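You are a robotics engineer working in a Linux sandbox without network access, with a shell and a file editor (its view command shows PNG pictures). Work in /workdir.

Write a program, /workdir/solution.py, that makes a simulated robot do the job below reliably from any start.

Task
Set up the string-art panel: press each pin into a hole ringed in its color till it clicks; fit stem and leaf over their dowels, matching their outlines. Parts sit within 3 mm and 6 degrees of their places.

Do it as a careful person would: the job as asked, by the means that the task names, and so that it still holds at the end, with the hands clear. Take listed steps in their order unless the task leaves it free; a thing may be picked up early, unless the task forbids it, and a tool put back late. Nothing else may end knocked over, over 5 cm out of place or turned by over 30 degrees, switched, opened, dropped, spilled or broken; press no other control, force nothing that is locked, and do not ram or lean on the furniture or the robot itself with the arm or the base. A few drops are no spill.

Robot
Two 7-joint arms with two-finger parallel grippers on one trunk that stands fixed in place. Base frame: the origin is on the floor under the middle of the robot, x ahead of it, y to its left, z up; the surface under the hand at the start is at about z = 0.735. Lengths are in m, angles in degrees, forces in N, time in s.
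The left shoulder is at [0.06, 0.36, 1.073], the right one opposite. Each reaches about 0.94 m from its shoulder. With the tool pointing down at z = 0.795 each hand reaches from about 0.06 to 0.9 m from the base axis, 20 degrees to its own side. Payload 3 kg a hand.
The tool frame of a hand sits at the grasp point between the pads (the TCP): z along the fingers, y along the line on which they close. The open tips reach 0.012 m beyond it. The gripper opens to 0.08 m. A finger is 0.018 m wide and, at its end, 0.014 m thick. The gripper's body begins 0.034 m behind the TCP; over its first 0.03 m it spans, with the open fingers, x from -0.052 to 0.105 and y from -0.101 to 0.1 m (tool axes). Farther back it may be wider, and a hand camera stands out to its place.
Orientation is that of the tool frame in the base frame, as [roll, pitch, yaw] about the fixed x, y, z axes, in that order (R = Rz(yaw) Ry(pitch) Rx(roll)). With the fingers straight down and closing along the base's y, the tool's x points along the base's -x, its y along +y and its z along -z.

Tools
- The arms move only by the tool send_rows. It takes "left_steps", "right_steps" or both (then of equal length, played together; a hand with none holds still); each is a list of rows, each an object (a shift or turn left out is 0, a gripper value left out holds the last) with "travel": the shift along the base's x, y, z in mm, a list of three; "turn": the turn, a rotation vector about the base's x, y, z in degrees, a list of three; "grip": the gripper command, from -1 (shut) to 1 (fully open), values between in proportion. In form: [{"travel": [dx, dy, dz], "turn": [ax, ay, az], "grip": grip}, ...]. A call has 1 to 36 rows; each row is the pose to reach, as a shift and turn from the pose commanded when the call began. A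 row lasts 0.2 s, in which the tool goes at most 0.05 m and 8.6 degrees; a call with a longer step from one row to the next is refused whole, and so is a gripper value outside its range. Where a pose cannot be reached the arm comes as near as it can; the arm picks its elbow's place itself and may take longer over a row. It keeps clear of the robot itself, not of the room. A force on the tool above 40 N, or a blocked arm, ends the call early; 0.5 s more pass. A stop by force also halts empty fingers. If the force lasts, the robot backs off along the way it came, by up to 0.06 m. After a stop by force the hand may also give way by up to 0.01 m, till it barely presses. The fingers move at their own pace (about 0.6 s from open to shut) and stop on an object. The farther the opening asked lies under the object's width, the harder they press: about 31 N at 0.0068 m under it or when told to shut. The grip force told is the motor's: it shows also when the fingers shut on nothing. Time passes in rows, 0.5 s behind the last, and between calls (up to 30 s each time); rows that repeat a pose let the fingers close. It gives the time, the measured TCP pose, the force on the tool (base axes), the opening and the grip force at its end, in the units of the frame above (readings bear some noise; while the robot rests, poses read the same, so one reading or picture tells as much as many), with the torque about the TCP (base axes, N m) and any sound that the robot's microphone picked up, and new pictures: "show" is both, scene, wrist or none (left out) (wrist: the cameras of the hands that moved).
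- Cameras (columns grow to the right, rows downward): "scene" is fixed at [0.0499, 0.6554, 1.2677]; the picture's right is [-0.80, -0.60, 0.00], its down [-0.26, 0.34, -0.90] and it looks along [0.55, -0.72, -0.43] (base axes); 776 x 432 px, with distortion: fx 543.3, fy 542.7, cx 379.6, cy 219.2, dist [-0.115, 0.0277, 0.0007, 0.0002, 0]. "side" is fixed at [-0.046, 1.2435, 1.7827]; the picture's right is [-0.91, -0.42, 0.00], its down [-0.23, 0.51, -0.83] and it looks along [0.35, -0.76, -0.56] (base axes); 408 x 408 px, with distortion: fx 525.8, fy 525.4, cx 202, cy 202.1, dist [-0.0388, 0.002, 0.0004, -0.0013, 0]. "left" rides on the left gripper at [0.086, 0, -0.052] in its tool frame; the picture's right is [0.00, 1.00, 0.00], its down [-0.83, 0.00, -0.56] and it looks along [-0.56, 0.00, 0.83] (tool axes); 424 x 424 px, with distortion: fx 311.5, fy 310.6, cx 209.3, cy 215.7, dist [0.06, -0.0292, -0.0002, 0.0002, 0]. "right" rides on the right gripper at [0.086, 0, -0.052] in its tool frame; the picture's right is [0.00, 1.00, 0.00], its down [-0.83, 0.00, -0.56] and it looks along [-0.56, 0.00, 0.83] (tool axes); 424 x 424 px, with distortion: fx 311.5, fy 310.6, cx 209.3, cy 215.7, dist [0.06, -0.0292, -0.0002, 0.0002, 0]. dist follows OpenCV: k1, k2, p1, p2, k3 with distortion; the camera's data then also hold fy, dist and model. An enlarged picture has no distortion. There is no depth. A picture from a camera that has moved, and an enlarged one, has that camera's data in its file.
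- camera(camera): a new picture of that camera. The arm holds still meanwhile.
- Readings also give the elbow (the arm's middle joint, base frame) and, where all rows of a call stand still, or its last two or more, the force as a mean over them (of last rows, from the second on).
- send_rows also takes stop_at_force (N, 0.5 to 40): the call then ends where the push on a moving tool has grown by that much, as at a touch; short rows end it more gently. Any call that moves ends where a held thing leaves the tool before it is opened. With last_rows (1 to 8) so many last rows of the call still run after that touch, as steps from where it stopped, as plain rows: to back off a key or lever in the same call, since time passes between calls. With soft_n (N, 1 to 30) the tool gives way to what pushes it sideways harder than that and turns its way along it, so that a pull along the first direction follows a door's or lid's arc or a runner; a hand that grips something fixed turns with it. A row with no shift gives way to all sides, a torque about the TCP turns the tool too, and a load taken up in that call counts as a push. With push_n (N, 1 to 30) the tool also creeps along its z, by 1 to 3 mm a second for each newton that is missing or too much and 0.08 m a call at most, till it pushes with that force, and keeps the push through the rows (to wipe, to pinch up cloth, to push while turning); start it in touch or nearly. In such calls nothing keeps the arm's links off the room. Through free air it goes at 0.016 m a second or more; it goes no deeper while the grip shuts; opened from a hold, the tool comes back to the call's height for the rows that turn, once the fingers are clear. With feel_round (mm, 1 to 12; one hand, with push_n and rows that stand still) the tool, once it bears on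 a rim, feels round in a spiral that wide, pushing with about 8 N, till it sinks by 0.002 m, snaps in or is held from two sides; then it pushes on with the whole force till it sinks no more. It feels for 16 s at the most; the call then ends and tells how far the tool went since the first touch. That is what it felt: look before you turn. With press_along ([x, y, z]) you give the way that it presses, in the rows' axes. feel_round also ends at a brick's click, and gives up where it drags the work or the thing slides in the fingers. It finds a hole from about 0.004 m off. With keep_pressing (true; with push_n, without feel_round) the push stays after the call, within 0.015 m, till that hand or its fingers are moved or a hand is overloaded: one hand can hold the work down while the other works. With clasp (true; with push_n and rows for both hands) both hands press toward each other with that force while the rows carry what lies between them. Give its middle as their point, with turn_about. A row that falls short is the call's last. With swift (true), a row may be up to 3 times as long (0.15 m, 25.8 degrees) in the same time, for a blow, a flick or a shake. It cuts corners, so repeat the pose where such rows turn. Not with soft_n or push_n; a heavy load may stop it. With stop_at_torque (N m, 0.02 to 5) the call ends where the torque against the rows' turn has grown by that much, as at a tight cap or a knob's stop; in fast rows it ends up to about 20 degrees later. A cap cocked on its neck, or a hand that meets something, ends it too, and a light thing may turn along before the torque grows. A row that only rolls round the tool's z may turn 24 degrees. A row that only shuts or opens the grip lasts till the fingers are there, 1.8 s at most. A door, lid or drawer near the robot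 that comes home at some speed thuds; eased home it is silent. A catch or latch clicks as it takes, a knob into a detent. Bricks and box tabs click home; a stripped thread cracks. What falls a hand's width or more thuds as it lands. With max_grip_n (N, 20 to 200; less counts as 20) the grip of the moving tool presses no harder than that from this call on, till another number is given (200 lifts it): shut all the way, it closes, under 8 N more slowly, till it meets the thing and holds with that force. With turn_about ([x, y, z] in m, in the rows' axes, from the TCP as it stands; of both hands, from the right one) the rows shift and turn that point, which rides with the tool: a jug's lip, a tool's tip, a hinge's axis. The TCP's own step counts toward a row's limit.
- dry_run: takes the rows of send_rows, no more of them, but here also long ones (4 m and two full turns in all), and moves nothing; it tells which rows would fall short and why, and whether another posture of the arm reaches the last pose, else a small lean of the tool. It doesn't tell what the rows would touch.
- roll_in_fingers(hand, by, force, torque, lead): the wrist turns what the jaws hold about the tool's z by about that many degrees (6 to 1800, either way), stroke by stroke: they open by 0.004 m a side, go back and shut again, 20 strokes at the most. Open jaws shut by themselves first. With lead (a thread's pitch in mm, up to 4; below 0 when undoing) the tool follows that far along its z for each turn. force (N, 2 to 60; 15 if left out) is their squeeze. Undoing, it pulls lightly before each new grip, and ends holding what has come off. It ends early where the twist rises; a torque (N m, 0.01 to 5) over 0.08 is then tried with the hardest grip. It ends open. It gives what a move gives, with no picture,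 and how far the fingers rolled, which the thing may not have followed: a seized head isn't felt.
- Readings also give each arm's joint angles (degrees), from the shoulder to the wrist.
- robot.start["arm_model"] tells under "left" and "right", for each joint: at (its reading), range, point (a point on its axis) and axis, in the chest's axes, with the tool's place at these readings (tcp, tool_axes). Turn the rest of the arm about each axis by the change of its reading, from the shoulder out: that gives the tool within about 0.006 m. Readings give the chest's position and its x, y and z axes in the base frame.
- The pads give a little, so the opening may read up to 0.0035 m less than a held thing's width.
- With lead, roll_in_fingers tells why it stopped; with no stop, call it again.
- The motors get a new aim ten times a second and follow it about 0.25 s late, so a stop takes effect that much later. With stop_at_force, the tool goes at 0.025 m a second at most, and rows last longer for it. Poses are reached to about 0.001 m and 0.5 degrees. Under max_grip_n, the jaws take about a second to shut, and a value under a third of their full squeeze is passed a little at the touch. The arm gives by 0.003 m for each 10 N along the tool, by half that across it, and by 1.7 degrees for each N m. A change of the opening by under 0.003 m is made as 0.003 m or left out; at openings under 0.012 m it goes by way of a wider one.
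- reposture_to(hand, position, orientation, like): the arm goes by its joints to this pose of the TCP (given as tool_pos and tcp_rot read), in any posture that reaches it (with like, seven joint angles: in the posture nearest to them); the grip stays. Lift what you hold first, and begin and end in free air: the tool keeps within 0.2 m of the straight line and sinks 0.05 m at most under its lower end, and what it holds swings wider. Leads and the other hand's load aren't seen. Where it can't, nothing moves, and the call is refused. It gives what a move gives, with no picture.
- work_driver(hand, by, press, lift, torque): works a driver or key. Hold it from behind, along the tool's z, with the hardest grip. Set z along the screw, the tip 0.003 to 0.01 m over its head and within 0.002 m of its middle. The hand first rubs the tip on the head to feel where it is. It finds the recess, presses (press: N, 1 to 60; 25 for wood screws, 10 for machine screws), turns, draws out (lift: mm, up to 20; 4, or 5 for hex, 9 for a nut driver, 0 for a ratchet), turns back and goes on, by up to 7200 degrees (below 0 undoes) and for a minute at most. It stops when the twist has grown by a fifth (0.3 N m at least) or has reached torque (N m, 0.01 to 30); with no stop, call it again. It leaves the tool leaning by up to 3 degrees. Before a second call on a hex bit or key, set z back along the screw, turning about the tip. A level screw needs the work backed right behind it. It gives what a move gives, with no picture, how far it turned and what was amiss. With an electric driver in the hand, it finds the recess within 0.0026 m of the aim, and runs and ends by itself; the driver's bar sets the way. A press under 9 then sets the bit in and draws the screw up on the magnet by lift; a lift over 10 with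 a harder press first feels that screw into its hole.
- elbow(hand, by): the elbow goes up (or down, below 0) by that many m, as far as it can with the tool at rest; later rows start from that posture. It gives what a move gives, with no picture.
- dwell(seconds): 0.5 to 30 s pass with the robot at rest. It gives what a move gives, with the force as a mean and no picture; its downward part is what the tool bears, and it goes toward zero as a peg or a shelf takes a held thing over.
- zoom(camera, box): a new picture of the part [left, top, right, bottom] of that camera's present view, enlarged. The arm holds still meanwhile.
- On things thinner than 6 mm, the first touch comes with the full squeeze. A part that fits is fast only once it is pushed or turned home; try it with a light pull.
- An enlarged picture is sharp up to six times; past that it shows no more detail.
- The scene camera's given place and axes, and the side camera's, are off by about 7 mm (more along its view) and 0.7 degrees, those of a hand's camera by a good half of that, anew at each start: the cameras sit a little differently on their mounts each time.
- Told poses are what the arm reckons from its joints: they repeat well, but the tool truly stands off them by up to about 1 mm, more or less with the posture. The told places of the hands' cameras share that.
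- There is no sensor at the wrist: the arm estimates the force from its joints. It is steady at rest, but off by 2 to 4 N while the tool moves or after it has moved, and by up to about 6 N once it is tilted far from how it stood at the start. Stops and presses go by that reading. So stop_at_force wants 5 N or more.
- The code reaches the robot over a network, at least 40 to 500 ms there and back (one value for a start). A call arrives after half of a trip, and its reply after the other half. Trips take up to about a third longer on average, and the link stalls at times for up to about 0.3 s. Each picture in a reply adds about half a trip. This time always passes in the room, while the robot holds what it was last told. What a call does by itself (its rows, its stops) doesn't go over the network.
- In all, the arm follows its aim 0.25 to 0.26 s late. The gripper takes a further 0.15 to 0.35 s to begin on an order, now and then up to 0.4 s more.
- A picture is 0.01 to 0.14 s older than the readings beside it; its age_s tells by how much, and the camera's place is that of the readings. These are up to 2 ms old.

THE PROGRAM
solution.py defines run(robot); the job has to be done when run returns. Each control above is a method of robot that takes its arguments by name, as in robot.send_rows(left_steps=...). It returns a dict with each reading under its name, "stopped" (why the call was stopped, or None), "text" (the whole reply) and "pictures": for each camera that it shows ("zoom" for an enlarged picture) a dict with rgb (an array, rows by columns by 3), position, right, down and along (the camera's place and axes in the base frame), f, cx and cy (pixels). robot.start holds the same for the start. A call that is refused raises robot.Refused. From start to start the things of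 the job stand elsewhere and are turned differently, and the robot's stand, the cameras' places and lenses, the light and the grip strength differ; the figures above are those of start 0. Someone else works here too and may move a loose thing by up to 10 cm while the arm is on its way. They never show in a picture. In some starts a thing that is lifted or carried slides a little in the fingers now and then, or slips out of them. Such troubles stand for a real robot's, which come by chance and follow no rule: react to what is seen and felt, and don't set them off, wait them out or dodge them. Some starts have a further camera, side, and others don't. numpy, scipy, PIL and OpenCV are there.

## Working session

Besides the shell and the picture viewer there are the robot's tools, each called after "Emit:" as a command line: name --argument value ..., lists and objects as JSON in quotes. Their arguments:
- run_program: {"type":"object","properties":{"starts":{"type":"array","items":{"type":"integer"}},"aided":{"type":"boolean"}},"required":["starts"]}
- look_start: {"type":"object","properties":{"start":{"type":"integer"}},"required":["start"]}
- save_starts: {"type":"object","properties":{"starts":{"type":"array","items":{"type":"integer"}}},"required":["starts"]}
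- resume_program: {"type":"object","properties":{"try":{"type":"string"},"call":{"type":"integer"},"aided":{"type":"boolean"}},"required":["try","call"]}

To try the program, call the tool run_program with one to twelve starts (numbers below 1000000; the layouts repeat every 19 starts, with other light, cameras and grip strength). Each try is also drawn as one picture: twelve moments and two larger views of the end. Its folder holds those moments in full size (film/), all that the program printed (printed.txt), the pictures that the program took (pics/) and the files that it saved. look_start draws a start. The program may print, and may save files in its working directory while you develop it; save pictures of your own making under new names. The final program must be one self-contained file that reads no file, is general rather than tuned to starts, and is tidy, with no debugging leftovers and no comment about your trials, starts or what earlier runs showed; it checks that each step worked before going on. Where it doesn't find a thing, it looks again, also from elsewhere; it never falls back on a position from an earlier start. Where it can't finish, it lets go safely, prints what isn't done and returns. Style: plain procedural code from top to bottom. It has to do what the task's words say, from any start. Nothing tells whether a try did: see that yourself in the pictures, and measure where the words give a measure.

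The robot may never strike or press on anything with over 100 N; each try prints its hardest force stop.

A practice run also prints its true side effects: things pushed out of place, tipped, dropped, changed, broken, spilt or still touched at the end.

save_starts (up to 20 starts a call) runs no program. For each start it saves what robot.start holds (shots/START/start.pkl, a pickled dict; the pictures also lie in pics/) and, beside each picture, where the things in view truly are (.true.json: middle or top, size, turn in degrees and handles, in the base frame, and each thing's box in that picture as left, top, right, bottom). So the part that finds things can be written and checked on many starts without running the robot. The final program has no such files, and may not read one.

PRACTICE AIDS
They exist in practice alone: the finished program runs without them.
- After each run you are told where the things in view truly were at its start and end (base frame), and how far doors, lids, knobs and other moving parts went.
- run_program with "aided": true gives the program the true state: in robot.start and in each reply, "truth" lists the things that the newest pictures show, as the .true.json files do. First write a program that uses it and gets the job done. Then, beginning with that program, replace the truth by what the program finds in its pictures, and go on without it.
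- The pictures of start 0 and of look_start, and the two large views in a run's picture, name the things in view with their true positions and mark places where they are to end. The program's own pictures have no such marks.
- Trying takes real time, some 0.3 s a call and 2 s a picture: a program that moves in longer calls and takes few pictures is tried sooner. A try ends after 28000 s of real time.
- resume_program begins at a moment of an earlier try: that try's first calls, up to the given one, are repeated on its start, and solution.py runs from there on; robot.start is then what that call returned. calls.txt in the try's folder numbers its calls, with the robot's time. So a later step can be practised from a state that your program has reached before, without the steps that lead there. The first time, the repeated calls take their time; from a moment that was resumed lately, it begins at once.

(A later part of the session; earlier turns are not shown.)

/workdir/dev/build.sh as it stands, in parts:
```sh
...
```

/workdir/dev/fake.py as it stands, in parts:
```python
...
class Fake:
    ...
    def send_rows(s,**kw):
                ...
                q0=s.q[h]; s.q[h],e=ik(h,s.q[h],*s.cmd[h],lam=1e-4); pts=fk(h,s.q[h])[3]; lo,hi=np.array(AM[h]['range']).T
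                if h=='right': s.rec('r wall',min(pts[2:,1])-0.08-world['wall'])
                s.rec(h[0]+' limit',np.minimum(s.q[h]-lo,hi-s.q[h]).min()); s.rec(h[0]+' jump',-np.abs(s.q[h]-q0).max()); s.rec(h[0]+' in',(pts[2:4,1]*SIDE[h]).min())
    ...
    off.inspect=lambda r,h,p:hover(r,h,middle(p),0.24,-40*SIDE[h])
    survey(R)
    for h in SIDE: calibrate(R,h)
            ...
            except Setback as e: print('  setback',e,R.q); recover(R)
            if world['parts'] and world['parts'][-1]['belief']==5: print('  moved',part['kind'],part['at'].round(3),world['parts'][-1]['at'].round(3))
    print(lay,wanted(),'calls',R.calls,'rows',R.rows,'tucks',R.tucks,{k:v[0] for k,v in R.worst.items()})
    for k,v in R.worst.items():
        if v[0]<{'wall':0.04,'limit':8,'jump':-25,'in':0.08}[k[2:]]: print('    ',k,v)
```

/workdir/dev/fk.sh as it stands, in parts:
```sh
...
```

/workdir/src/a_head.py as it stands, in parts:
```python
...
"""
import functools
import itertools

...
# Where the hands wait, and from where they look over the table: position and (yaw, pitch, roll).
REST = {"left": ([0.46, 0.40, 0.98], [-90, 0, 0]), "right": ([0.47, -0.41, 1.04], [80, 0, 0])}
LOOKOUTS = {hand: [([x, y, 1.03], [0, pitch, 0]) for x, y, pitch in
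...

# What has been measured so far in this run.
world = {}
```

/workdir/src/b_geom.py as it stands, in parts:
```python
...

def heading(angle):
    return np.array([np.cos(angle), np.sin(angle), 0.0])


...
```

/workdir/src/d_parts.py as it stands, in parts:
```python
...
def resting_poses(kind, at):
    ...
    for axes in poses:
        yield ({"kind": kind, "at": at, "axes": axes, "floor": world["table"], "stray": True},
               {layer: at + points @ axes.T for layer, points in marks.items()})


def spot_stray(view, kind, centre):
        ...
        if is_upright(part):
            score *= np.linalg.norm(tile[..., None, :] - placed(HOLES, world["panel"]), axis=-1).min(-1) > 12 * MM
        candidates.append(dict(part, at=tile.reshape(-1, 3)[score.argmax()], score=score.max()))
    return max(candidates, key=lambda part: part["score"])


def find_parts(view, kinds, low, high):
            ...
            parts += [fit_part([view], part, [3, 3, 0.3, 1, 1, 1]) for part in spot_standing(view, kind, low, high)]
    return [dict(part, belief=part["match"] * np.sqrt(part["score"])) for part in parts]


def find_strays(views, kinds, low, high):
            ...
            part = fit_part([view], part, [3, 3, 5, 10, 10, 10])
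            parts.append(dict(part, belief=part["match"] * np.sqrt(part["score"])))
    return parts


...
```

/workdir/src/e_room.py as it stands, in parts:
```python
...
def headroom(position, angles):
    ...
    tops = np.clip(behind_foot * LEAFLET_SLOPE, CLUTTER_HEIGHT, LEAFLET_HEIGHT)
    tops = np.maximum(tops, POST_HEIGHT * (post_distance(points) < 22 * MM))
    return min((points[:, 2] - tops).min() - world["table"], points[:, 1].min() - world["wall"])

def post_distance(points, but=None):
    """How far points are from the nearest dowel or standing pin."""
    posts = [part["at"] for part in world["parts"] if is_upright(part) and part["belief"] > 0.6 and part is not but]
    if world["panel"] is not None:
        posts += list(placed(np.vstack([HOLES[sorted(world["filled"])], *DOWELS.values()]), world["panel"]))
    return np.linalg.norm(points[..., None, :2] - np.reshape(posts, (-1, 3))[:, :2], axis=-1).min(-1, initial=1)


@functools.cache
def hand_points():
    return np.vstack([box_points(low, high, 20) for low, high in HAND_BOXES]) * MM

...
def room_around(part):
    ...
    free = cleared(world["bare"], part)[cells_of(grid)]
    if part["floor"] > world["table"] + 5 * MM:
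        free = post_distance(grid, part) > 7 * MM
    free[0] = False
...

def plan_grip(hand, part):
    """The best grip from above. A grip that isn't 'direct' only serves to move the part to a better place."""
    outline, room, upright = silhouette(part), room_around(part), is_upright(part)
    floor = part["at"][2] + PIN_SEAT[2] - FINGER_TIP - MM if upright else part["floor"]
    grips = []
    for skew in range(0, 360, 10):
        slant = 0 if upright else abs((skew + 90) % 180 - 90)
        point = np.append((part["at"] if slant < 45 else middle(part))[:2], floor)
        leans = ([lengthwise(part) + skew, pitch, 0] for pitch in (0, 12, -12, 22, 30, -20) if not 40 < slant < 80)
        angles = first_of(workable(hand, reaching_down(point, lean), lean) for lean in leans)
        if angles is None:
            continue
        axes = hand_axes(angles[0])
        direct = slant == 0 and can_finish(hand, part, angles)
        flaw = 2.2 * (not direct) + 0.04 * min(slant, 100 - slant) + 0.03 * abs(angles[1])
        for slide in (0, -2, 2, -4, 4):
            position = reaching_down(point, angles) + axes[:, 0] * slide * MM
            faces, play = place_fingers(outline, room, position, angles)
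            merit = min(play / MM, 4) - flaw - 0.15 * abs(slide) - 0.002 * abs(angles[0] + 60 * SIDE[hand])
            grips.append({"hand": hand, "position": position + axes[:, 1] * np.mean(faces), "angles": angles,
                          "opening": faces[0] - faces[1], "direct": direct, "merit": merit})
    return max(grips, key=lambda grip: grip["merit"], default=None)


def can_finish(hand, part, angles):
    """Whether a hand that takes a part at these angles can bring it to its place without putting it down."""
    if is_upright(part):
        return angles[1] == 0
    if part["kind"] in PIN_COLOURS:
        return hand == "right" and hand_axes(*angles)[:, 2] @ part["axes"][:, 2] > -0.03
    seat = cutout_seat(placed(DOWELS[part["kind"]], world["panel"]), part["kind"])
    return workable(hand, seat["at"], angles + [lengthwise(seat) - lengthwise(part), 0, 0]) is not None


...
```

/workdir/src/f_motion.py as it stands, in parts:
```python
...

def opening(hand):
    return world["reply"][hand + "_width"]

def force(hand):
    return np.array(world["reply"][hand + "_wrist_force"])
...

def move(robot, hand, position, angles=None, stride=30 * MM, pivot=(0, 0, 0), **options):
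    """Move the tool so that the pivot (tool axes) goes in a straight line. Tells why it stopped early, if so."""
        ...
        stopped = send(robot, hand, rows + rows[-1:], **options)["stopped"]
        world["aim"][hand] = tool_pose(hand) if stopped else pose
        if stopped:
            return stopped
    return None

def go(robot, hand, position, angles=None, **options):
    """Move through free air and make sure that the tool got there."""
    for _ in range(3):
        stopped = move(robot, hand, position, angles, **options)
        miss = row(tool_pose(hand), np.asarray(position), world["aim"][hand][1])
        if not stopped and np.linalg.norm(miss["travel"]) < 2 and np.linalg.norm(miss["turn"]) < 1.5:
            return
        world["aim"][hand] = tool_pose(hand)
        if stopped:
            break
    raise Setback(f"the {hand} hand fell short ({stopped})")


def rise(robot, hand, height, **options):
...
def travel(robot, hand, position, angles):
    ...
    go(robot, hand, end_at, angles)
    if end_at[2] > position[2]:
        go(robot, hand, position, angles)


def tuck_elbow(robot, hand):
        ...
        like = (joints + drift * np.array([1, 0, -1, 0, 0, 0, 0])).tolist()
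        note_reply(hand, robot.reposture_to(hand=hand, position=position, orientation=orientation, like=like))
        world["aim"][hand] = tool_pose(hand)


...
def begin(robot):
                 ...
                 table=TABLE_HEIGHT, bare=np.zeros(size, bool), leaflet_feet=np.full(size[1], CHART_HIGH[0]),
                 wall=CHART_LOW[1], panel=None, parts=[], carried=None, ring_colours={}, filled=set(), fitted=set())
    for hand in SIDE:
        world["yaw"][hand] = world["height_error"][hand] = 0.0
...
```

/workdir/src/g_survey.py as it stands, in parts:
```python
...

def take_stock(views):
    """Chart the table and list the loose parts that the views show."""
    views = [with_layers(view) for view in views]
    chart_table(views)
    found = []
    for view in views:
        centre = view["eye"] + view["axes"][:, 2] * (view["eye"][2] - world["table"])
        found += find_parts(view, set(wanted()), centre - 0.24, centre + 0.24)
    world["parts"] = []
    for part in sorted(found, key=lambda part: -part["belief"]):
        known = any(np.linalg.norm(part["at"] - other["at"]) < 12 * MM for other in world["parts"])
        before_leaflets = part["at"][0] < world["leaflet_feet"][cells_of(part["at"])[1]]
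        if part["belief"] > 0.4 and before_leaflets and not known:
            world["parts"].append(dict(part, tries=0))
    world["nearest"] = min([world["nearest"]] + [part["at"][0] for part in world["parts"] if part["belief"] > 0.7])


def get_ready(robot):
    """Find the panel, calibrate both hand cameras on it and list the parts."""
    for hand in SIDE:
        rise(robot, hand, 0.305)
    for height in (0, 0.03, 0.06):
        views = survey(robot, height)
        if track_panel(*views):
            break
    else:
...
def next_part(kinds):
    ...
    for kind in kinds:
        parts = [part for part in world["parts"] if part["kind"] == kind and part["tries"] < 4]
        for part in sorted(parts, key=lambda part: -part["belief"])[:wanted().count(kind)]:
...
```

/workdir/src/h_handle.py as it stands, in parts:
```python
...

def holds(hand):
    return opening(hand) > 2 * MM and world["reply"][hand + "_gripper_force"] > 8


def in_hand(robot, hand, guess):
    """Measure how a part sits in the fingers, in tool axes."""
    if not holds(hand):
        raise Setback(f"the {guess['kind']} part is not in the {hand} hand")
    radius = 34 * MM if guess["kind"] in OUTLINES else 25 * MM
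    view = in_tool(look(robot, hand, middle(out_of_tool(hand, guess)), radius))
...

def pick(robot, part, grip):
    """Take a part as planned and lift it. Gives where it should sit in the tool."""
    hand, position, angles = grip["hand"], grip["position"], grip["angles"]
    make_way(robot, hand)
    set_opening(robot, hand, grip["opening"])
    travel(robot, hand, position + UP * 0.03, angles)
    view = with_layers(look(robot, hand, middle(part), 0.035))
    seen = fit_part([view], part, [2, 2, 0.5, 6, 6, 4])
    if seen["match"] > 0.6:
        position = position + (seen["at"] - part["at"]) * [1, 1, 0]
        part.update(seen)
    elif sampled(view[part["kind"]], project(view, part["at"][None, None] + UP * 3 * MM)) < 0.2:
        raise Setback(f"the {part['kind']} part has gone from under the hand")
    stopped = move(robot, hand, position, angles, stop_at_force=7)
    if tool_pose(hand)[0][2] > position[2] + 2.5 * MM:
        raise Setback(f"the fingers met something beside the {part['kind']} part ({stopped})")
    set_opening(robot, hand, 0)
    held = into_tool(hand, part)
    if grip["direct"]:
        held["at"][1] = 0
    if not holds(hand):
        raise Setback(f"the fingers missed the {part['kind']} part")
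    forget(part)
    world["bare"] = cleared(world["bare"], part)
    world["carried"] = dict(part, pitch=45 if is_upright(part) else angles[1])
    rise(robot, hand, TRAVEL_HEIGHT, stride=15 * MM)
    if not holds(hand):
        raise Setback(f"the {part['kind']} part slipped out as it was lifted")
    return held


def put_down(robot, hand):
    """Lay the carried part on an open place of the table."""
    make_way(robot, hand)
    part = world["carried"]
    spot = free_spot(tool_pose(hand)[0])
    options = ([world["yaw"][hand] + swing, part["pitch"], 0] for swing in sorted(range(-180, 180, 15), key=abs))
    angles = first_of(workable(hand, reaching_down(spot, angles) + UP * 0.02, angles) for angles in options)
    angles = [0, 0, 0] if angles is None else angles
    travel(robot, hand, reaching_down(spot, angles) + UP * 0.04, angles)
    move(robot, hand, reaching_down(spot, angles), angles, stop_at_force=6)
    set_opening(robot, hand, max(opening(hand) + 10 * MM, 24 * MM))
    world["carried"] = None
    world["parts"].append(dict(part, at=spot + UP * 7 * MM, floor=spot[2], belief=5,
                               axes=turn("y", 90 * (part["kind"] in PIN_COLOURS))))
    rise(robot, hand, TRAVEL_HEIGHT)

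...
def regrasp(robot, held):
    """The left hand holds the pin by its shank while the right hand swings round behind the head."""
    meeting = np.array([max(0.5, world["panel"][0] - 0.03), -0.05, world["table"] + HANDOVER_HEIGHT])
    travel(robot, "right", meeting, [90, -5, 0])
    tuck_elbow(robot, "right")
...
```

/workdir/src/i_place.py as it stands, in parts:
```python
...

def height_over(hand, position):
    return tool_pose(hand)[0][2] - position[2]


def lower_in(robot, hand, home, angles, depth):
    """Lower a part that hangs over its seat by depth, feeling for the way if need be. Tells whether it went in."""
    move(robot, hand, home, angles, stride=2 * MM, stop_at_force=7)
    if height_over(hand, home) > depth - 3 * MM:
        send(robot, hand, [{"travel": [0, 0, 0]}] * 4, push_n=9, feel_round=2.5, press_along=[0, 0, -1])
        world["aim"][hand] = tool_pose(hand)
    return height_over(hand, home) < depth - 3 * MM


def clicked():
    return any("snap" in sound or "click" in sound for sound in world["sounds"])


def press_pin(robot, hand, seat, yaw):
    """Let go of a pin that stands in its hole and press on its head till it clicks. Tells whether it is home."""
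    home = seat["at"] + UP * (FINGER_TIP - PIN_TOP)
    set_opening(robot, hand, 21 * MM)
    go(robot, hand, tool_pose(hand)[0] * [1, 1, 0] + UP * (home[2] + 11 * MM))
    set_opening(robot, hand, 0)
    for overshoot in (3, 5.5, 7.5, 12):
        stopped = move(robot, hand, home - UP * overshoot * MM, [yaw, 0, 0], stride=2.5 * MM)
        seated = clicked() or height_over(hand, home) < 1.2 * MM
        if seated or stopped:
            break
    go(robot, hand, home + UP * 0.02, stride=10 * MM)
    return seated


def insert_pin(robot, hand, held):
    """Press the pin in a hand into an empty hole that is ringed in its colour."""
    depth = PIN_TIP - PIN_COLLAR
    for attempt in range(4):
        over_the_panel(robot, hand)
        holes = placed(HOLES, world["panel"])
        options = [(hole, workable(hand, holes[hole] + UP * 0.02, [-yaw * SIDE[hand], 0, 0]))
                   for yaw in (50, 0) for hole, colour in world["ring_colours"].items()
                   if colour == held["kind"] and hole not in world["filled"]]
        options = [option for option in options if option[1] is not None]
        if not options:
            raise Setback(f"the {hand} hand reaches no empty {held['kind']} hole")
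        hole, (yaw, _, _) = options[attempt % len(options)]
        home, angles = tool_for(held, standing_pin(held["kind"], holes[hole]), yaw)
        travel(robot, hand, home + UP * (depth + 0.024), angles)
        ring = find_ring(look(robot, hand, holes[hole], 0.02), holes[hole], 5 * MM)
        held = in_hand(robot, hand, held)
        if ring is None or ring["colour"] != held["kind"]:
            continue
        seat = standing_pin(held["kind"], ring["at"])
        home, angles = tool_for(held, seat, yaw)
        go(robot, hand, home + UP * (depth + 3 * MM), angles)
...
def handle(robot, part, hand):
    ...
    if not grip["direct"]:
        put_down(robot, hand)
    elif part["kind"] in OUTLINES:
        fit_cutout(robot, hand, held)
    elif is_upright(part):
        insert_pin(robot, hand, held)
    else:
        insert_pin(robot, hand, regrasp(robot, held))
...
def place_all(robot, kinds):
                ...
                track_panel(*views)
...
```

```bash
cd /workdir/dev && python3 - <<'EOF'
from ed import *
sub('''"right": ([0.47, -0.41, 1.04], [80, 0, 0])}''','''"right": ([0.60, -0.40, 1.06], [80, 0, 0])}''')
sub('''            score *= np.linalg.norm(tile[..., None, :] - placed(HOLES, world["panel"]), axis=-1).min(-1) > 12 * MM
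''','''            off_rings = np.linalg.norm(tile[..., None, :] - placed(HOLES, world["panel"]), axis=-1).min(-1) > 12 * MM
            score *= 0.7 * off_rings
''')
sub('''"floor": world["table"], "stray": True},''','''"floor": world["table"]},''')
sub('''            parts.append(dict(part, belief=part["match"] * np.sqrt(part["score"])))''','''            parts.append(dict(part, belief=part["match"] * np.sqrt(part["score"]), stray=True))''')
sub('''    return [dict(part, belief=part["match"] * np.sqrt(part["score"])) for part in parts]''','''    return [dict(part, belief=part["match"] * np.sqrt(part["score"]), stray=False) for part in parts]''')

fn('post_distance','''
def post_distance(points, but=None):
    """How far points are from the nearest dowel, or pin that stands or lies above the table."""
    pins = [part for part in world["parts"] if part["kind"] in PIN_COLOURS and part is not but
            and part["at"][2] > world["table"] + 14 * MM and part["belief"] > 0.55]
    posts = [pin["at"] + pin["axes"][:, 2] * z for pin in pins for z in (0, 10 * MM, 20 * MM)]
    if world["panel"] is not None:
        holes = sorted(world["filled"] | set(world["unpressed"]))
        posts += list(placed(np.vstack([HOLES[holes], *DOWELS.values()]), world["panel"]))
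    return np.linalg.norm(points[..., None, :2] - np.reshape(posts, (-1, 3))[:, :2], axis=-1).min(-1, initial=1)
''')
sub('''    if part["floor"] > world["table"] + 5 * MM:
        free''','''    if part["floor"] > world["table"] + 12 * MM:
        free''')
fn('plan_grip','''
def plan_grip(hand, part):
    """The best grip from above. A grip that isn't 'direct' only serves to move the part to a better place."""
    outline, room = silhouette(part), room_around(part)
    floor = part["at"][2] + PIN_SEAT[2] - FINGER_TIP - MM if part["axes"][2, 2] < -0.7 else part["floor"]
    best = None
    for skew in sorted(range(0, 360, 10), key=lambda skew: skew % 180):
        slant = 0 if is_upright(part) else off_line(skew)
        point = np.append((part["at"] if slant < 45 else middle(part))[:2], floor)
        yaw = lengthwise(part) + skew
        flaw = 0.04 * min(slant, 100 - slant) + 1.5 * (40 < slant < 80) + 2.2 * (slant > 0)
        flaw += 3 * sum(off_line(yaw - failed) < 15 for failed in part["failed_yaws"])
        if best and best["merit"] > 4 - flaw:
            continue
        leans = ([yaw, pitch, 0] for pitch in (0, 12, -12, 22, 30, -20))
        angles = first_of(workable(hand, reaching_down(point, lean), lean) for lean in leans)
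        if angles is None:
            continue
        axes = hand_axes(yaw)
        finishes = slant == 0 and can_finish(hand, part, angles)
        flaw += 0.03 * abs(angles[1]) + 0.002 * abs(angles[0] + 60 * SIDE[hand])
        extent = (outline - point) @ axes[:, 0] / MM if slant < 45 else [-6, 6]
        for slide in range(-20, 21, 2):
            if min(extent) <= slide <= max(extent):
                position = reaching_down(point, angles) + axes[:, 0] * slide * MM
                faces, play = place_fingers(outline, room, position, angles)
                direct = finishes and abs(slide) <= 4
                merit = min(3 * play / MM - 3, play / MM, 4) - flaw - 0.3 * abs(slide) ** 0.5 - 2.2 * (slant == 0 and not direct)
                if not best or merit > best["merit"]:
                    best = {"hand": hand, "position": position + axes[:, 1] * np.mean(faces), "angles": angles,
                            "opening": faces[0] - faces[1], "direct": direct, "merit": merit}
    return best
''')
sub('''    if is_upright(part):
        return angles[1] == 0
''','''    if is_upright(part):
        return angles[1] == 0 and part["axes"][2, 2] < -0.99
''')
sub('''def heading(angle):''','''def off_line(degrees):
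    """By how many degrees a direction is off a line."""
    return abs((degrees + 90) % 180 - 90)


def heading(angle):''')

# motion
sub('''def move(robot, hand, position, angles=None,''','''def leave_at(point):
    """Note that the carried part now lies somewhere near a point."""
    part, world["carried"] = world["carried"], None
    world["parts"].append(dict(part, at=np.append(point[:2], world["table"] + 7 * MM), floor=world["table"],
                               axes=turn("y", 90 * (part["kind"] in PIN_COLOURS)), belief=URGENT))


def mind_load(stopped):
    """Keep track of the carried part, and break off if it has slipped out."""
    part = world["carried"]
    if part is None:
        return
    holders = [hand for hand in SIDE if holds(hand)]
    if holders:
        part["hand"] = holders[-1]
    if holders or stopped:
        part["at"] = tool_pose(part["hand"])[0]
    if not holders:
        leave_at(part["at"])
        raise Setback(f"the {part['kind']} part has slipped out of the fingers")


def move(robot, hand, position, angles=None,''')
sub('''        world["aim"][hand] = tool_pose(hand) if stopped else pose
''','''        world["aim"][hand] = tool_pose(hand) if stopped else pose
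        mind_load(stopped)
''')
fn('go','''
def go(robot, hand, position, angles=None, **options):
    """Move through free air and make sure that the tool got there."""
    for _ in range(3):
        stopped = move(robot, hand, position, angles, **options)
        miss = row(tool_pose(hand), np.asarray(position), world["aim"][hand][1])
        if not stopped and np.linalg.norm(miss["travel"]) < 2.5 and np.linalg.norm(miss["turn"]) < 1.5:
            return
        if stopped or np.linalg.norm(force(hand)) > 12:
            break
        world["aim"][hand] = tool_pose(hand)
    raise Setback(f"the {hand} hand fell short ({stopped})")
''')
sub('''    if end_at[2] > position[2]:
        go(robot, hand, position, angles)
''','''    if end_at[2] > position[2]:
        go(robot, hand, position, angles, stride=12 * MM)
        world["aim"][hand] = tool_pose(hand)
''')
sub('''        note_reply(hand, robot.reposture_to(hand=hand, position=position, orientation=orientation, like=like))
        world["aim"][hand] = tool_pose(hand)
''','''        with contextlib.suppress(robot.Refused):
            note_reply(hand, robot.reposture_to(hand=hand, position=position, orientation=orientation, like=like))
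            world["aim"][hand] = tool_pose(hand)
''')
sub('import functools\n','import contextlib\nimport functools\n')
fn('holds','')
sub('''def force(hand):''','''def holds(hand):
    return opening(hand) > 2 * MM and world["reply"][hand + "_gripper_force"] > 8


def force(hand):''')
sub('''ring_colours={}, filled=set(), fitted=set())''','''ring_colours={}, filled=set(),
                 unpressed={}, fitted=set())''')
sub('''# What has been measured so far in this run.''','''# The belief given to a part that has just been dropped or moved, so that it is looked for first.
URGENT = 20

# What has been measured so far in this run.''')

# survey
fn('take_stock','''
def take_stock(views):
    """Chart the table and list the loose parts that the views show."""
    views = [with_layers(view) for view in views]
    chart_table(views)
    world["parts"] = []
    found = []
    for view in views:
        centre = view["eye"] + view["axes"][:, 2] * (view["eye"][2] - world["table"])
        found += find_parts(view, set(wanted()), centre - 0.24, centre + 0.24)
    world["nearest"] = min([world["nearest"]] + [part["at"][0] for part in found if part["belief"] > 0.75])
    list_parts([part for part in found if part["belief"] > 0.65])
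    listed = [part["kind"] for part in world["parts"]]
    missing = {kind for kind in wanted() if listed.count(kind) < wanted().count(kind)}
    found += find_strays(views, missing, np.array([world["nearest"] - 0.04, world["wall"]]), CHART_HIGH)
    list_parts([part for part in found if part["belief"] > 0.45 and part["kind"] in missing])


def list_parts(found):
    """Add to the list those candidates that are new and lie on the table."""
    for part in sorted(found, key=lambda part: -part["belief"]):
        known = any(np.linalg.norm((part["at"] - other["at"])[:2]) < 12 * MM for other in world["parts"])
        if not known and world["nearest"] - 0.04 < part["at"][0] < world["leaflet_feet"][cells_of(part["at"])[1]]:
            world["parts"].append(dict(part, tries=0, failed_yaws=[]))
''')
sub('''part["tries"] < 4]''','''part["tries"] < 6]''')
fn('inspect','''
def look_for(robot, hand, kind, centre):
    """The likeliest unlisted part of a kind near a point, with the view that shows it."""
    listed = [part["at"] for part in world["parts"] if part["kind"] == kind]
    for radius in (0.06, 0.15):
        view = with_layers(look(robot, hand, centre, radius))
        chart([view], centre - radius, centre + radius)
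        found = []
        for find in (functools.partial(find_parts, view), functools.partial(find_strays, [view])):
            if not any(part["belief"] > 0.75 for part in found):
                found += [part for part in find([kind], centre - radius, centre + radius) if part["belief"] > 0.48
                          and all(np.linalg.norm((part["at"] - at)[:2]) > 8 * MM for at in listed)]
        if found:
            return max(found, key=lambda part: part["belief"] - np.linalg.norm(middle(part) - centre)), view
    raise Setback(f"no {kind} part lies near {np.round(centre[:2], 2)}")


def measure_height(robot, hand, part, view):
    """Tell from a second view how high a dropped part lies and how it leans."""
    across = heading(np.radians(lengthwise(part) + 90))
    inward = -np.sign(across @ (part["at"] - SHOULDER * [1, SIDE[hand], 1]))
    hover(robot, hand, middle(part) + across * inward * 0.07, 0.22, world["yaw"][hand])
    views = [view, look(robot, hand, middle(part), 0.05)]
    ray = part["at"] - view["eye"]
    fits = []
    for height, lean in itertools.product(np.arange(6, 50, 4) * MM, (-0.4, 0, 0.4)):
        guess = dict(part, at=part["at"] + ray * (world["table"] + height - part["at"][2]) / ray[2],
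                     axes=Rotation.from_rotvec(across * lean).as_matrix() @ part["axes"])
        fits.append(fit_part(views, guess, [3, 3, 8, 15, 15, 15]))
    part.update(max(fits, key=lambda fit: fit["match"]))
    floor = part["at"][2] - (CUTOUT_THICK if part["kind"] in OUTLINES else 7.3 * MM)
    lowest = world["table"] + PANEL_THICK * over_panel(part["at"])
    part["floor"] = floor if floor > lowest + 3 * MM else lowest
    if part["match"] < 0.5:
        raise Setback(f"what lies near {np.round(part['at'][:2], 2)} is no {part['kind']} part")


def inspect(robot, hand, part):
    """Look at a part from straight above and update it, following it if it lies elsewhere."""
    forget(part)
    for _ in range(3):
        centre = middle(part)
        hover(robot, hand, centre, 0.24, -40 * SIDE[hand])
        seen, view = look_for(robot, hand, part["kind"], centre)
        part.update(seen)
        if np.linalg.norm((middle(part) - centre)[:2]) < 15 * MM:
            break
    if part["stray"]:
        measure_height(robot, hand, part, view)
    world["parts"].append(part)
''')

# handling
sub('''    if not holds(hand):
        raise Setback(f"the {guess['kind']} part is not in the {hand} hand")
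''','')
fn('pick','''
def pick(robot, part, grip):
    """Take a part as planned and lift it. Gives where it should sit in the tool."""
    hand, position, angles = grip["hand"], grip["position"], grip["angles"]
    make_way(robot, hand)
    set_opening(robot, hand, grip["opening"])
    part["failed_yaws"].append(angles[0])
    travel(robot, hand, position + UP * 0.03, angles)
    seen = fit_part([look(robot, hand, middle(part), 0.035)], part, [2, 2, 0.5, 6, 6, 4])
    if seen["match"] > 0.6:
        position = position + (seen["at"] - part["at"]) * [1, 1, 0]
        part.update(seen)
    elif seen["match"] < 0.2 and part["tries"] % 2:
        part.update(belief=URGENT, failed_yaws=part["failed_yaws"][:-1])
        raise Setback(f"the {part['kind']} part doesn't show under the hand")
    move(robot, hand, position, angles, stop_at_force=7)
    if height_over(hand, position) > 2.5 * MM:
        raise Setback(f"the fingers met something beside the {part['kind']} part")
    set_opening(robot, hand, 0)
    if not holds(hand) or opening(hand) > grip["opening"] - MM:
        set_opening(robot, hand, grip["opening"])
        raise Setback(f"the fingers missed the {part['kind']} part")
    held = into_tool(hand, part)
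    held["at"][1] = 0
    forget(part)
    if part["floor"] == world["table"]:
        world["bare"] = cleared(world["bare"], part)
    world["carried"] = dict(part, hand=hand, pitch=45 if is_upright(part) else angles[1], failed_yaws=[])
    rise(robot, hand, TRAVEL_HEIGHT, stride=15 * MM)
    return held
''')
fn('put_down','''
def put_down(robot, hand):
    """Lay the carried part on an open place of the table. A pin held by one end is leant over so that it topples."""
    make_way(robot, hand)
    pitch = world["carried"]["pitch"]
    spot = free_spot(tool_pose(hand)[0]) + UP * 7 * MM * (pitch == 45)
    options = ([world["yaw"][hand] + swing, pitch, 0] for swing in sorted(range(-180, 180, 15), key=abs))
    angles = first_of(workable(hand, reaching_down(spot, angles) + UP * 0.012, angles) for angles in options)
    angles = [0, 0, 0] if angles is None else angles
    travel(robot, hand, reaching_down(spot, angles) + UP * 0.04, angles)
    move(robot, hand, reaching_down(spot, angles), angles, stop_at_force=6)
    leave_at(spot)
    set_opening(robot, hand, max(opening(hand) + 10 * MM, 24 * MM))
    rise(robot, hand, TRAVEL_HEIGHT)
''')
sub('''    meeting = np.array([max(0.5, world["panel"][0] - 0.03), -0.05, world["table"] + HANDOVER_HEIGHT])
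''','''    x, y, _ = placed(HOLES, world["panel"]).mean(0)
    meeting = np.array([np.clip(x, 0.48, 0.65), np.clip(y - 0.01, -0.13, -0.03), world["table"] + HANDOVER_HEIGHT])
''')
fn('height_over','')
sub('''def opening(hand):''','''def height_over(hand, position):
    return tool_pose(hand)[0][2] - position[2]


def opening(hand):''')
s=open('/workdir/src/i_place.py').read()
s=s[:s.index('def clicked():')]+'''def clicked():
    return any("snap" in sound or "click" in sound for sound in world["sounds"])


def press(robot, hand, lowest, limit):
    """Push straight down, yielding to any sideways force, till a click, the lowest point or the force's limit."""
    for _ in range(30):
        push = force(hand)
        if clicked() or height_over(hand, lowest) < 0 or push[2] > limit:
            break
        step = np.append(np.clip(0.35 * push[:2], -1.5, 1.5), -2 if np.linalg.norm(push[:2]) < 3.5 else -0.5)
        if move(robot, hand, world["aim"][hand][0] + step * MM):
            break
    position = tool_pose(hand)[0]
    move(robot, hand, position, stride=4 * MM)
    return position[2] - lowest[2]


def let_go(robot, hand):
    world["carried"] = None
    set_opening(robot, hand, opening(hand) + 8 * MM)
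    rise(robot, hand, TRAVEL_HEIGHT, stride=15 * MM)


def hole_angles(hand, hole):
    """Angles at which a hand can work over a hole, or None."""
    above = placed(HOLES[hole], world["panel"]) + UP * 0.02
    return first_of(workable(hand, above, [-yaw * SIDE[hand], 0, 0]) for yaw in (50, 0, -50, 100))


def sight_ring(robot, hand, hole):
    """Where a hole is exactly, from close above it; or None."""
    guess = placed(HOLES[hole], world["panel"])
    ring = find_ring(look(robot, hand, guess, 0.02), guess, 5 * MM)
    if ring is None or ring["colour"] != world["ring_colours"][hole]:
        return None
    world["panel"][:3] += ring["at"] - guess
    return ring["at"]


def press_pin(robot, hole):
    """Press with shut fingers on the pin in a hole till it clicks. A hole that turns out empty is free again."""
    world["unpressed"][hole] += 1
    hand = "left" if hole_angles("right", hole) is None else "right"
    over_the_panel(robot, hand)
    home = placed(HOLES[hole], world["panel"]) + UP * (PIN_COLLAR - PIN_TOP + FINGER_TIP)
    angles = hole_angles(hand, hole)
    if angles is None:
        raise Setback("neither hand reaches the pin that is to be pressed")
    set_opening(robot, hand, 0)
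    travel(robot, hand, home + UP * 0.016, angles)
    world["sounds"].clear()
    move(robot, hand, home - UP * 4 * MM, stop_at_force=6)
    proud = press(robot, hand, home - UP * 3 * MM, 40) - 3 * MM
    if clicked() or abs(proud) < 1.5 * MM:
        world["filled"].add(hole)
    if clicked() or proud < 1.5 * MM:
        del world["unpressed"][hole]
    rise(robot, hand, TRAVEL_HEIGHT)


def insert_pin(robot, hand, held):
    """Press the pin in a hand into an empty hole that is ringed in its colour."""
    kind, depth = held["kind"], PIN_TIP - PIN_COLLAR
    for attempt in range(5):
        if attempt:
            over_the_panel(robot, hand)
        holes = [hole for hole in empty_holes() if world["ring_colours"][hole] == kind and hole_angles(hand, hole) is not None]
        if not holes:
            raise Setback(f"the {hand} hand reaches no empty {kind} hole")
        hole = holes[attempt // 2 % len(holes)]
        yaw = hole_angles(hand, hole)[0]
        home, angles = tool_for(held, standing_pin(kind, placed(HOLES[hole], world["panel"])), yaw)
        travel(robot, hand, home + UP * (depth + 0.026), angles)
        ring = sight_ring(robot, hand, hole)
        if ring is None:
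            continue
        held = in_hand(robot, hand, held)
        home, angles = tool_for(held, standing_pin(kind, ring), yaw)
        world["sounds"].clear()
        world["unpressed"][hole] = 0
        if lower_in(robot, hand, home + UP * 3 * MM, angles, depth - 3 * MM):
            press(robot, hand, ring + UP * (FINGER_TIP + 2 * MM), 24)
            if clicked():
                world["filled"].add(hole)
                del world["unpressed"][hole]
            let_go(robot, hand)
            return
        del world["unpressed"][hole]
    raise Setback(f"the {kind} pin won't go in")


def fit_cutout(robot, hand, held):
    """Fit the cutout in a hand over its two dowels."""
    kind = held["kind"]
    for attempt in range(5):
        if attempt:
            over_the_panel(robot, hand)
        guesses = placed(DOWELS[kind], world["panel"])
        home, angles = tool_for(held, cutout_seat(guesses, kind), -70 * SIDE[hand])
        travel(robot, hand, home + UP * 0.055 - hand_axes(*angles)[:, 0] * 0.012, angles)
        view = look(robot, hand, guesses.mean(0), 0.03)
        dowels = [dowel for dowel in (find_dowel(view, guess) for guess in guesses) if dowel is not None]
        if len(dowels) < 2 or abs(np.linalg.norm(dowels[1] - dowels[0]) - 2 * HOLE_OFFSET[kind]) > MM:
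            continue
        held = in_hand(robot, hand, held)
        seat = cutout_seat(dowels, kind)
        home, angles = tool_for(held, seat, angles[0])
        go(robot, hand, home + UP * 0.035, angles, stride=12 * MM)
        world["sounds"].clear()
        if lower_in(robot, hand, home, angles, DOWEL_HEIGHT) and press(robot, hand, home - UP * MM, 16) < 3.5 * MM:
            let_go(robot, hand)
            seen = fit_part([look(robot, hand, seat["at"], 0.035)], seat, [1, 1, 3, 3, 3, 3])
            if seen["match"] < 0.4:
                raise Setback(f"the {kind} has not stayed on its dowels")
            world["fitted"].add(kind)
            return
    raise Setback(f"the {kind} won't go over its dowels")


# ---------------------------------------------------------------- the job

def handle(robot, part, hand):
    """Take one part and bring it to its place, or to where it can be taken better."""
    part["tries"] += 1
    inspect(robot, hand, part)
    grip = best_grip(part)
    if grip is None:
        raise Setback(f"neither hand can get at the {part['kind']} part")
    hand = grip["hand"]
    held = pick(robot, part, grip)
    if not grip["direct"]:
        put_down(robot, hand)
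    elif part["kind"] in OUTLINES:
        fit_cutout(robot, hand, held)
    elif is_upright(part):
        insert_pin(robot, hand, held)
    else:
        insert_pin(robot, hand, regrasp(robot, held))


def search_again(robot, height):
    views = survey(robot, height)
    track_panel(*views)
    take_stock(views)


def recover(robot):
    """Get both hands empty and clear of things."""
    if tool_angles("left")[1] < -45 and tool_pose("left")[0][1] < REST["left"][0][1] - 0.01:
        set_opening(robot, "left" if holds("right") else "right", 24 * MM)
        go(robot, "left", REST["left"][0], VISE)
    for hand in SIDE:
        if holds(hand) and not world["carried"]:
            let_go(robot, hand)
        rise(robot, hand, TRAVEL_HEIGHT)
    for hand in SIDE:
        if holds(hand) and world["carried"]:
            put_down(robot, hand)


def attempt_step(robot, step, *arguments):
    """Carry out a step and, if it fails, clear up after it. Tells whether it worked."""
    for action, values in [(step, arguments)] + [(recover, ())] * 3:
        try:
            action(robot, *values)
            return action is step
        except (Setback, robot.Refused) as trouble:
            print("Setback:", trouble)
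    return False


def place_all(robot, kinds):
    """Bring all parts of some kinds to their places, as far as that can be done."""
    attempt_step(robot, over_the_panel, "right")
    searched_at = []
    for _ in range(12 + 5 * len(wanted())):
        holes = [hole for hole, presses in world["unpressed"].items() if presses < 4]
        if holes:
            attempt_step(robot, press_pin, holes[0])
            continue
        searches = searched_at.count(len(wanted()))
        part, hand = next_part(kinds)
        if part is not None:
            attempt_step(robot, handle, part, hand)
        elif set(kinds) & set(wanted()) and searches < 3:
            searched_at.append(len(wanted()))
            attempt_step(robot, search_again, 0.02 * searches)
        else:
            return


def run(robot):
    begin(robot)
    if any(attempt_step(robot, get_ready, height) for height in (0, 0.03, 0.06)):
        for kinds in (PIN_COLOURS, ["stem"], ["leaf"]):
            place_all(robot, kinds)
    attempt_step(robot, recover)
    for hand in SIDE:
        attempt_step(robot, park, hand)
    undone = [f"the {kind} is not fitted" for kind in OUTLINES if kind not in world["fitted"]]
    if len(world["filled"]) < len(HOLES):
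        undone.insert(0, f"{len(HOLES) - len(world['filled'])} of the pins are not pressed home")
    print("Not done: " + "; ".join(undone) if undone else "The panel is set up.")
'''
open('/workdir/src/i_place.py','w').write(s)
fn('lower_in','''
def lower_in(robot, hand, home, angles, depth):
    """Lower a part into a seat that begins depth above home, feeling for the way if need be. Tells if it went in."""
    move(robot, hand, home + UP * (depth + 3 * MM), angles, stride=4 * MM, stop_at_force=9)
    if height_over(hand, home) > depth + 5 * MM:
        return False
    move(robot, hand, home, angles, stride=2 * MM, stop_at_force=7)
    if height_over(hand, home) > depth - 2.5 * MM:
        reply = send(robot, hand, [{"travel": [0, 0, 0]}] * 4, push_n=9, feel_round=2.5, press_along=[0, 0, -1])
        world["aim"][hand] = tool_pose(hand)
        mind_load(reply["stopped"])
    return height_over(hand, home) < depth - 2.5 * MM
''')
fn('wanted','''
def empty_holes():
    return [hole for hole in world["ring_colours"] if hole not in world["filled"] and hole not in world["unpressed"]]


def wanted():
    """The kinds of the parts that are still loose, once for each part."""
    pins = [world["ring_colours"][hole] for hole in empty_holes()]
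    return pins + [kind for kind in OUTLINES if kind not in world["fitted"]]
''')
fn('get_ready','''
def get_ready(robot, height):
    """Find the panel, calibrate both hand cameras on it and list the parts."""
    for hand in SIDE:
        rise(robot, hand, 0.305)
    views = survey(robot, height)
    if not track_panel(*views):
        raise Setback("the panel is nowhere to be seen")
    world["nearest"] = world["panel"][0] - PANEL_HALF
    chart_table([with_layers(view) for view in views])
    for hand in SIDE:
        calibrate(robot, hand)
    take_stock([corrected(view, world["mount_error"][view["hand"]]) for view in views])
''')
EOF
cd /workdir && dev/build.sh dev; grep -n "^243 \|^244 \|^245 " runs/011_start19/notes.txt | cut -c1-160; grep -n "^116 \|^117 \|^118 " runs/011_start26/notes.txt | cut -c1-160
```

```text
274:243 469.2 place_all/handle/insert_pin/lower_in R 4 [0.5941, -0.0648, 0.7761] [49.4, -0.1, 0.9] F [1.5, -5.0, 9.0] w 0.0129 32.7 q [36, 38, -7, 112, 7, 30, -
275:244 471.6 place_all/handle/insert_pin/press_pin/set_opening R 2 [0.5938, -0.0651, 0.7769] [49.5, 0.0, 0.9] F [0.6, -1.5, 1.4] w 0.0208 0.1 q [36, 38, -7, 11
276:245 472.7 place_all/handle/insert_pin/press_pin R 2 [0.5932, -0.0635, 0.7937] [50.3, 0.1, 0.9] F [0.2, 1.1, -0.3] w 0.0208 0.1 q [36, 35, -7, 113, 6, 32, -2
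131:116 248.9 place_all/handle/insert_pin/lower_in R 4 [0.4702, -0.1528, 0.7746] [50.1, 0.1, 0.3] F [0.3, -2.8, 9.6] w 0.0129 35.6 q [34, 23, -6, 143, 8, 14, -2
132:117 251.0 place_all/handle/insert_pin/press_pin/set_opening R 2 [0.4702, -0.1528, 0.7745] [50.1, 0.0, 0.2] F [1.5, 1.2, 0.8] w 0.0211 0.2 q [34, 23, -6, 143
133:118 252.3 place_all/handle/insert_pin/press_pin R 2 [0.4697, -0.1517, 0.7943] [50.1, 0.0, 0.3] F [0.1, 1.5, 0.4] w 0.0211 0.1 q [35, 19, -7, 144, 7, 17, -28
```

```bash
cd /workdir/dev && rm -f /tmp/stock*.pkl && sed -i "s/-0.08-world\['wall'\]/-0.115-world['wall']/; s/\['belief'\]==5/['belief']==URGENT/; s/'wall':0.04/'wall':0.015/" fake.py && sed -i "s/            if world\['parts'\] and world\['parts'\]\[-1\]\['belief'\]==URGENT: print.*/            R.moved=getattr(R,'moved',0)+bool(world['parts'] and world['parts'][-1]['belief']==URGENT)/; s/'tucks',R.tucks,/'tucks',R.tucks,'moved',R.moved,'listed',NP,/; s/^    survey(R)/    NP=len(world['parts']); survey(R)/" fake.py && time timeout 575 bash fk.sh
```

```text
0 [] calls 330 rows 2064 tucks 4 moved 3 listed 12 {'l limit': 18.75, 'l jump': -9.164, 'l in': 0.201, 'r wall': 0.048, 'r limit': 12.88, 'r jump': -13.997, 'r in': 0.119}
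1 [] calls 308 rows 1934 tucks 8 moved 2 listed 12 {'l limit': 18.109, 'l jump': -9.142, 'l in': 0.204, 'r wall': 0.05, 'r limit': 13.062, 'r jump': -16.383, 'r in': 0.095}
2 [] calls 338 rows 2193 tucks 7 moved 3 listed 12 {'l limit': 20.093, 'l jump': -13.203, 'l in': 0.161, 'r wall': 0.069, 'r limit': 20.904, 'r jump': -16.605, 'r in': 0.119}
3 [] calls 369 rows 2391 tucks 10 moved 6 listed 12 {'l limit': 15.86, 'l jump': -13.84, 'l in': 0.116, 'r wall': 0.049, 'r limit': 9.26, 'r jump': -14.664, 'r in': 0.143}
4 [] calls 346 rows 2200 tucks 4 moved 4 listed 12 {'l limit': 20.306, 'l jump': -12.0, 'l in': 0.125, 'r wall': 0.05, 'r limit': 19.121, 'r jump': -14.31, 'r in': 0.129}
5 [] calls 321 rows 2016 tucks 10 moved 2 listed 12 {'l limit': 18.432, 'l jump': -14.156, 'l in': 0.168, 'r wall': 0.046, 'r limit': 11.823, 'r jump': -13.642, 'r in': 0.146}
6 [] calls 317 rows 1944 tucks 6 moved 2 listed 12 {'l limit': 16.664, 'l jump': -9.148, 'l in': 0.195, 'r wall': 0.049, 'r limit': 8.897, 'r jump': -16.051, 'r in': 0.12}
7 [] calls 341 rows 2066 tucks 9 moved 4 listed 12 {'l limit': 15.163, 'l jump': -9.435, 'l in': 0.203, 'r wall': 0.049, 'r limit': 7.67, 'r jump': -21.531, 'r in': 0.119}
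     r limit (7.67, 'handle/pick/travel/go', [58, 1, -16, 166, 1, 13, -40])
8 [] calls 348 rows 2215 tucks 7 moved 4 listed 12 {'l limit': 20.109, 'l jump': -9.163, 'l in': 0.139, 'r wall': 0.046, 'r limit': 14.783, 'r jump': -15.441, 'r in': 0.113}
9 [] calls 342 rows 2114 tucks 5 moved 4 listed 12 {'l limit': 21.64, 'l jump': -9.287, 'l in': 0.19, 'r wall': 0.046, 'r limit': 9.962, 'r jump': -14.072, 'r in': 0.109}
10 [] calls 348 rows 2210 tucks 8 moved 4 listed 12 {'l limit': 20.96, 'l jump': -14.546, 'l in': 0.133, 'r wall': 0.026, 'r limit': 29.6, 'r jump': -11.267, 'r in': 0.138}
11 [] calls 359 rows 2425 tucks 12 moved 4 listed 12 {'l limit': 21.634, 'l jump': -15.59, 'l in': 0.15, 'r wall': 0.036, 'r limit': 35.883, 'r jump': -14.768, 'r in': 0.128}
12 [] calls 320 rows 1980 tucks 10 moved 2 listed 12 {'l limit': 17.448, 'l jump': -10.0, 'l in': 0.143, 'r wall': 0.046, 'r limit': 7.194, 'r jump': -14.544, 'r in': 0.15}
     r limit (7.194, 'handle/pick/travel/go', [28, 0, -16, 167, 1, 13, -83])
13 [] calls 306 rows 1930 tucks 6 moved 1 listed 12 {'l limit': 18.242, 'l jump': -9.686, 'l in': 0.167, 'r wall': 0.044, 'r limit': 15.808, 'r jump': -13.674, 'r in': 0.116}
14 [] calls 363 rows 2368 tucks 11 moved 5 listed 12 {'l limit': 21.117, 'l jump': -12.149, 'l in': 0.17, 'r wall': 0.035, 'r limit': 22.755, 'r jump': -14.421, 'r in': 0.108}
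15 [] calls 326 rows 2120 tucks 8 moved 3 listed 13 {'l limit': 12.259, 'l jump': -14.542, 'l in': 0.094, 'r wall': 0.047, 'r limit': 15.587, 'r jump': -18.353, 'r in': 0.133}
16 [] calls 329 rows 2050 tucks 6 moved 3 listed 12 {'l limit': 21.634, 'l jump': -9.107, 'l in': 0.182, 'r wall': 0.048, 'r limit': 9.461, 'r jump': -14.183, 'r in': 0.132}
17 [] calls 346 rows 2212 tucks 9 moved 4 listed 12 {'l limit': 21.443, 'l jump': -14.107, 'l in': 0.175, 'r wall': 0.034, 'r limit': 10.202, 'r jump': -11.151, 'r in': 0.062}
     r in (0.062, 'handle/pick', [91, 59, -52, 111, 67, 47, 0])
18 [] calls 379 rows 2516 tucks 13 moved 6 listed 12 {'l limit': 21.548, 'l jump': -14.724, 'l in': 0.143, 'r wall': 0.054, 'r limit': 22.0, 'r jump': -15.509, 'r in': 0.114}
real	5m43.359s
user	9m9.631s
sys	0m9.406s
```

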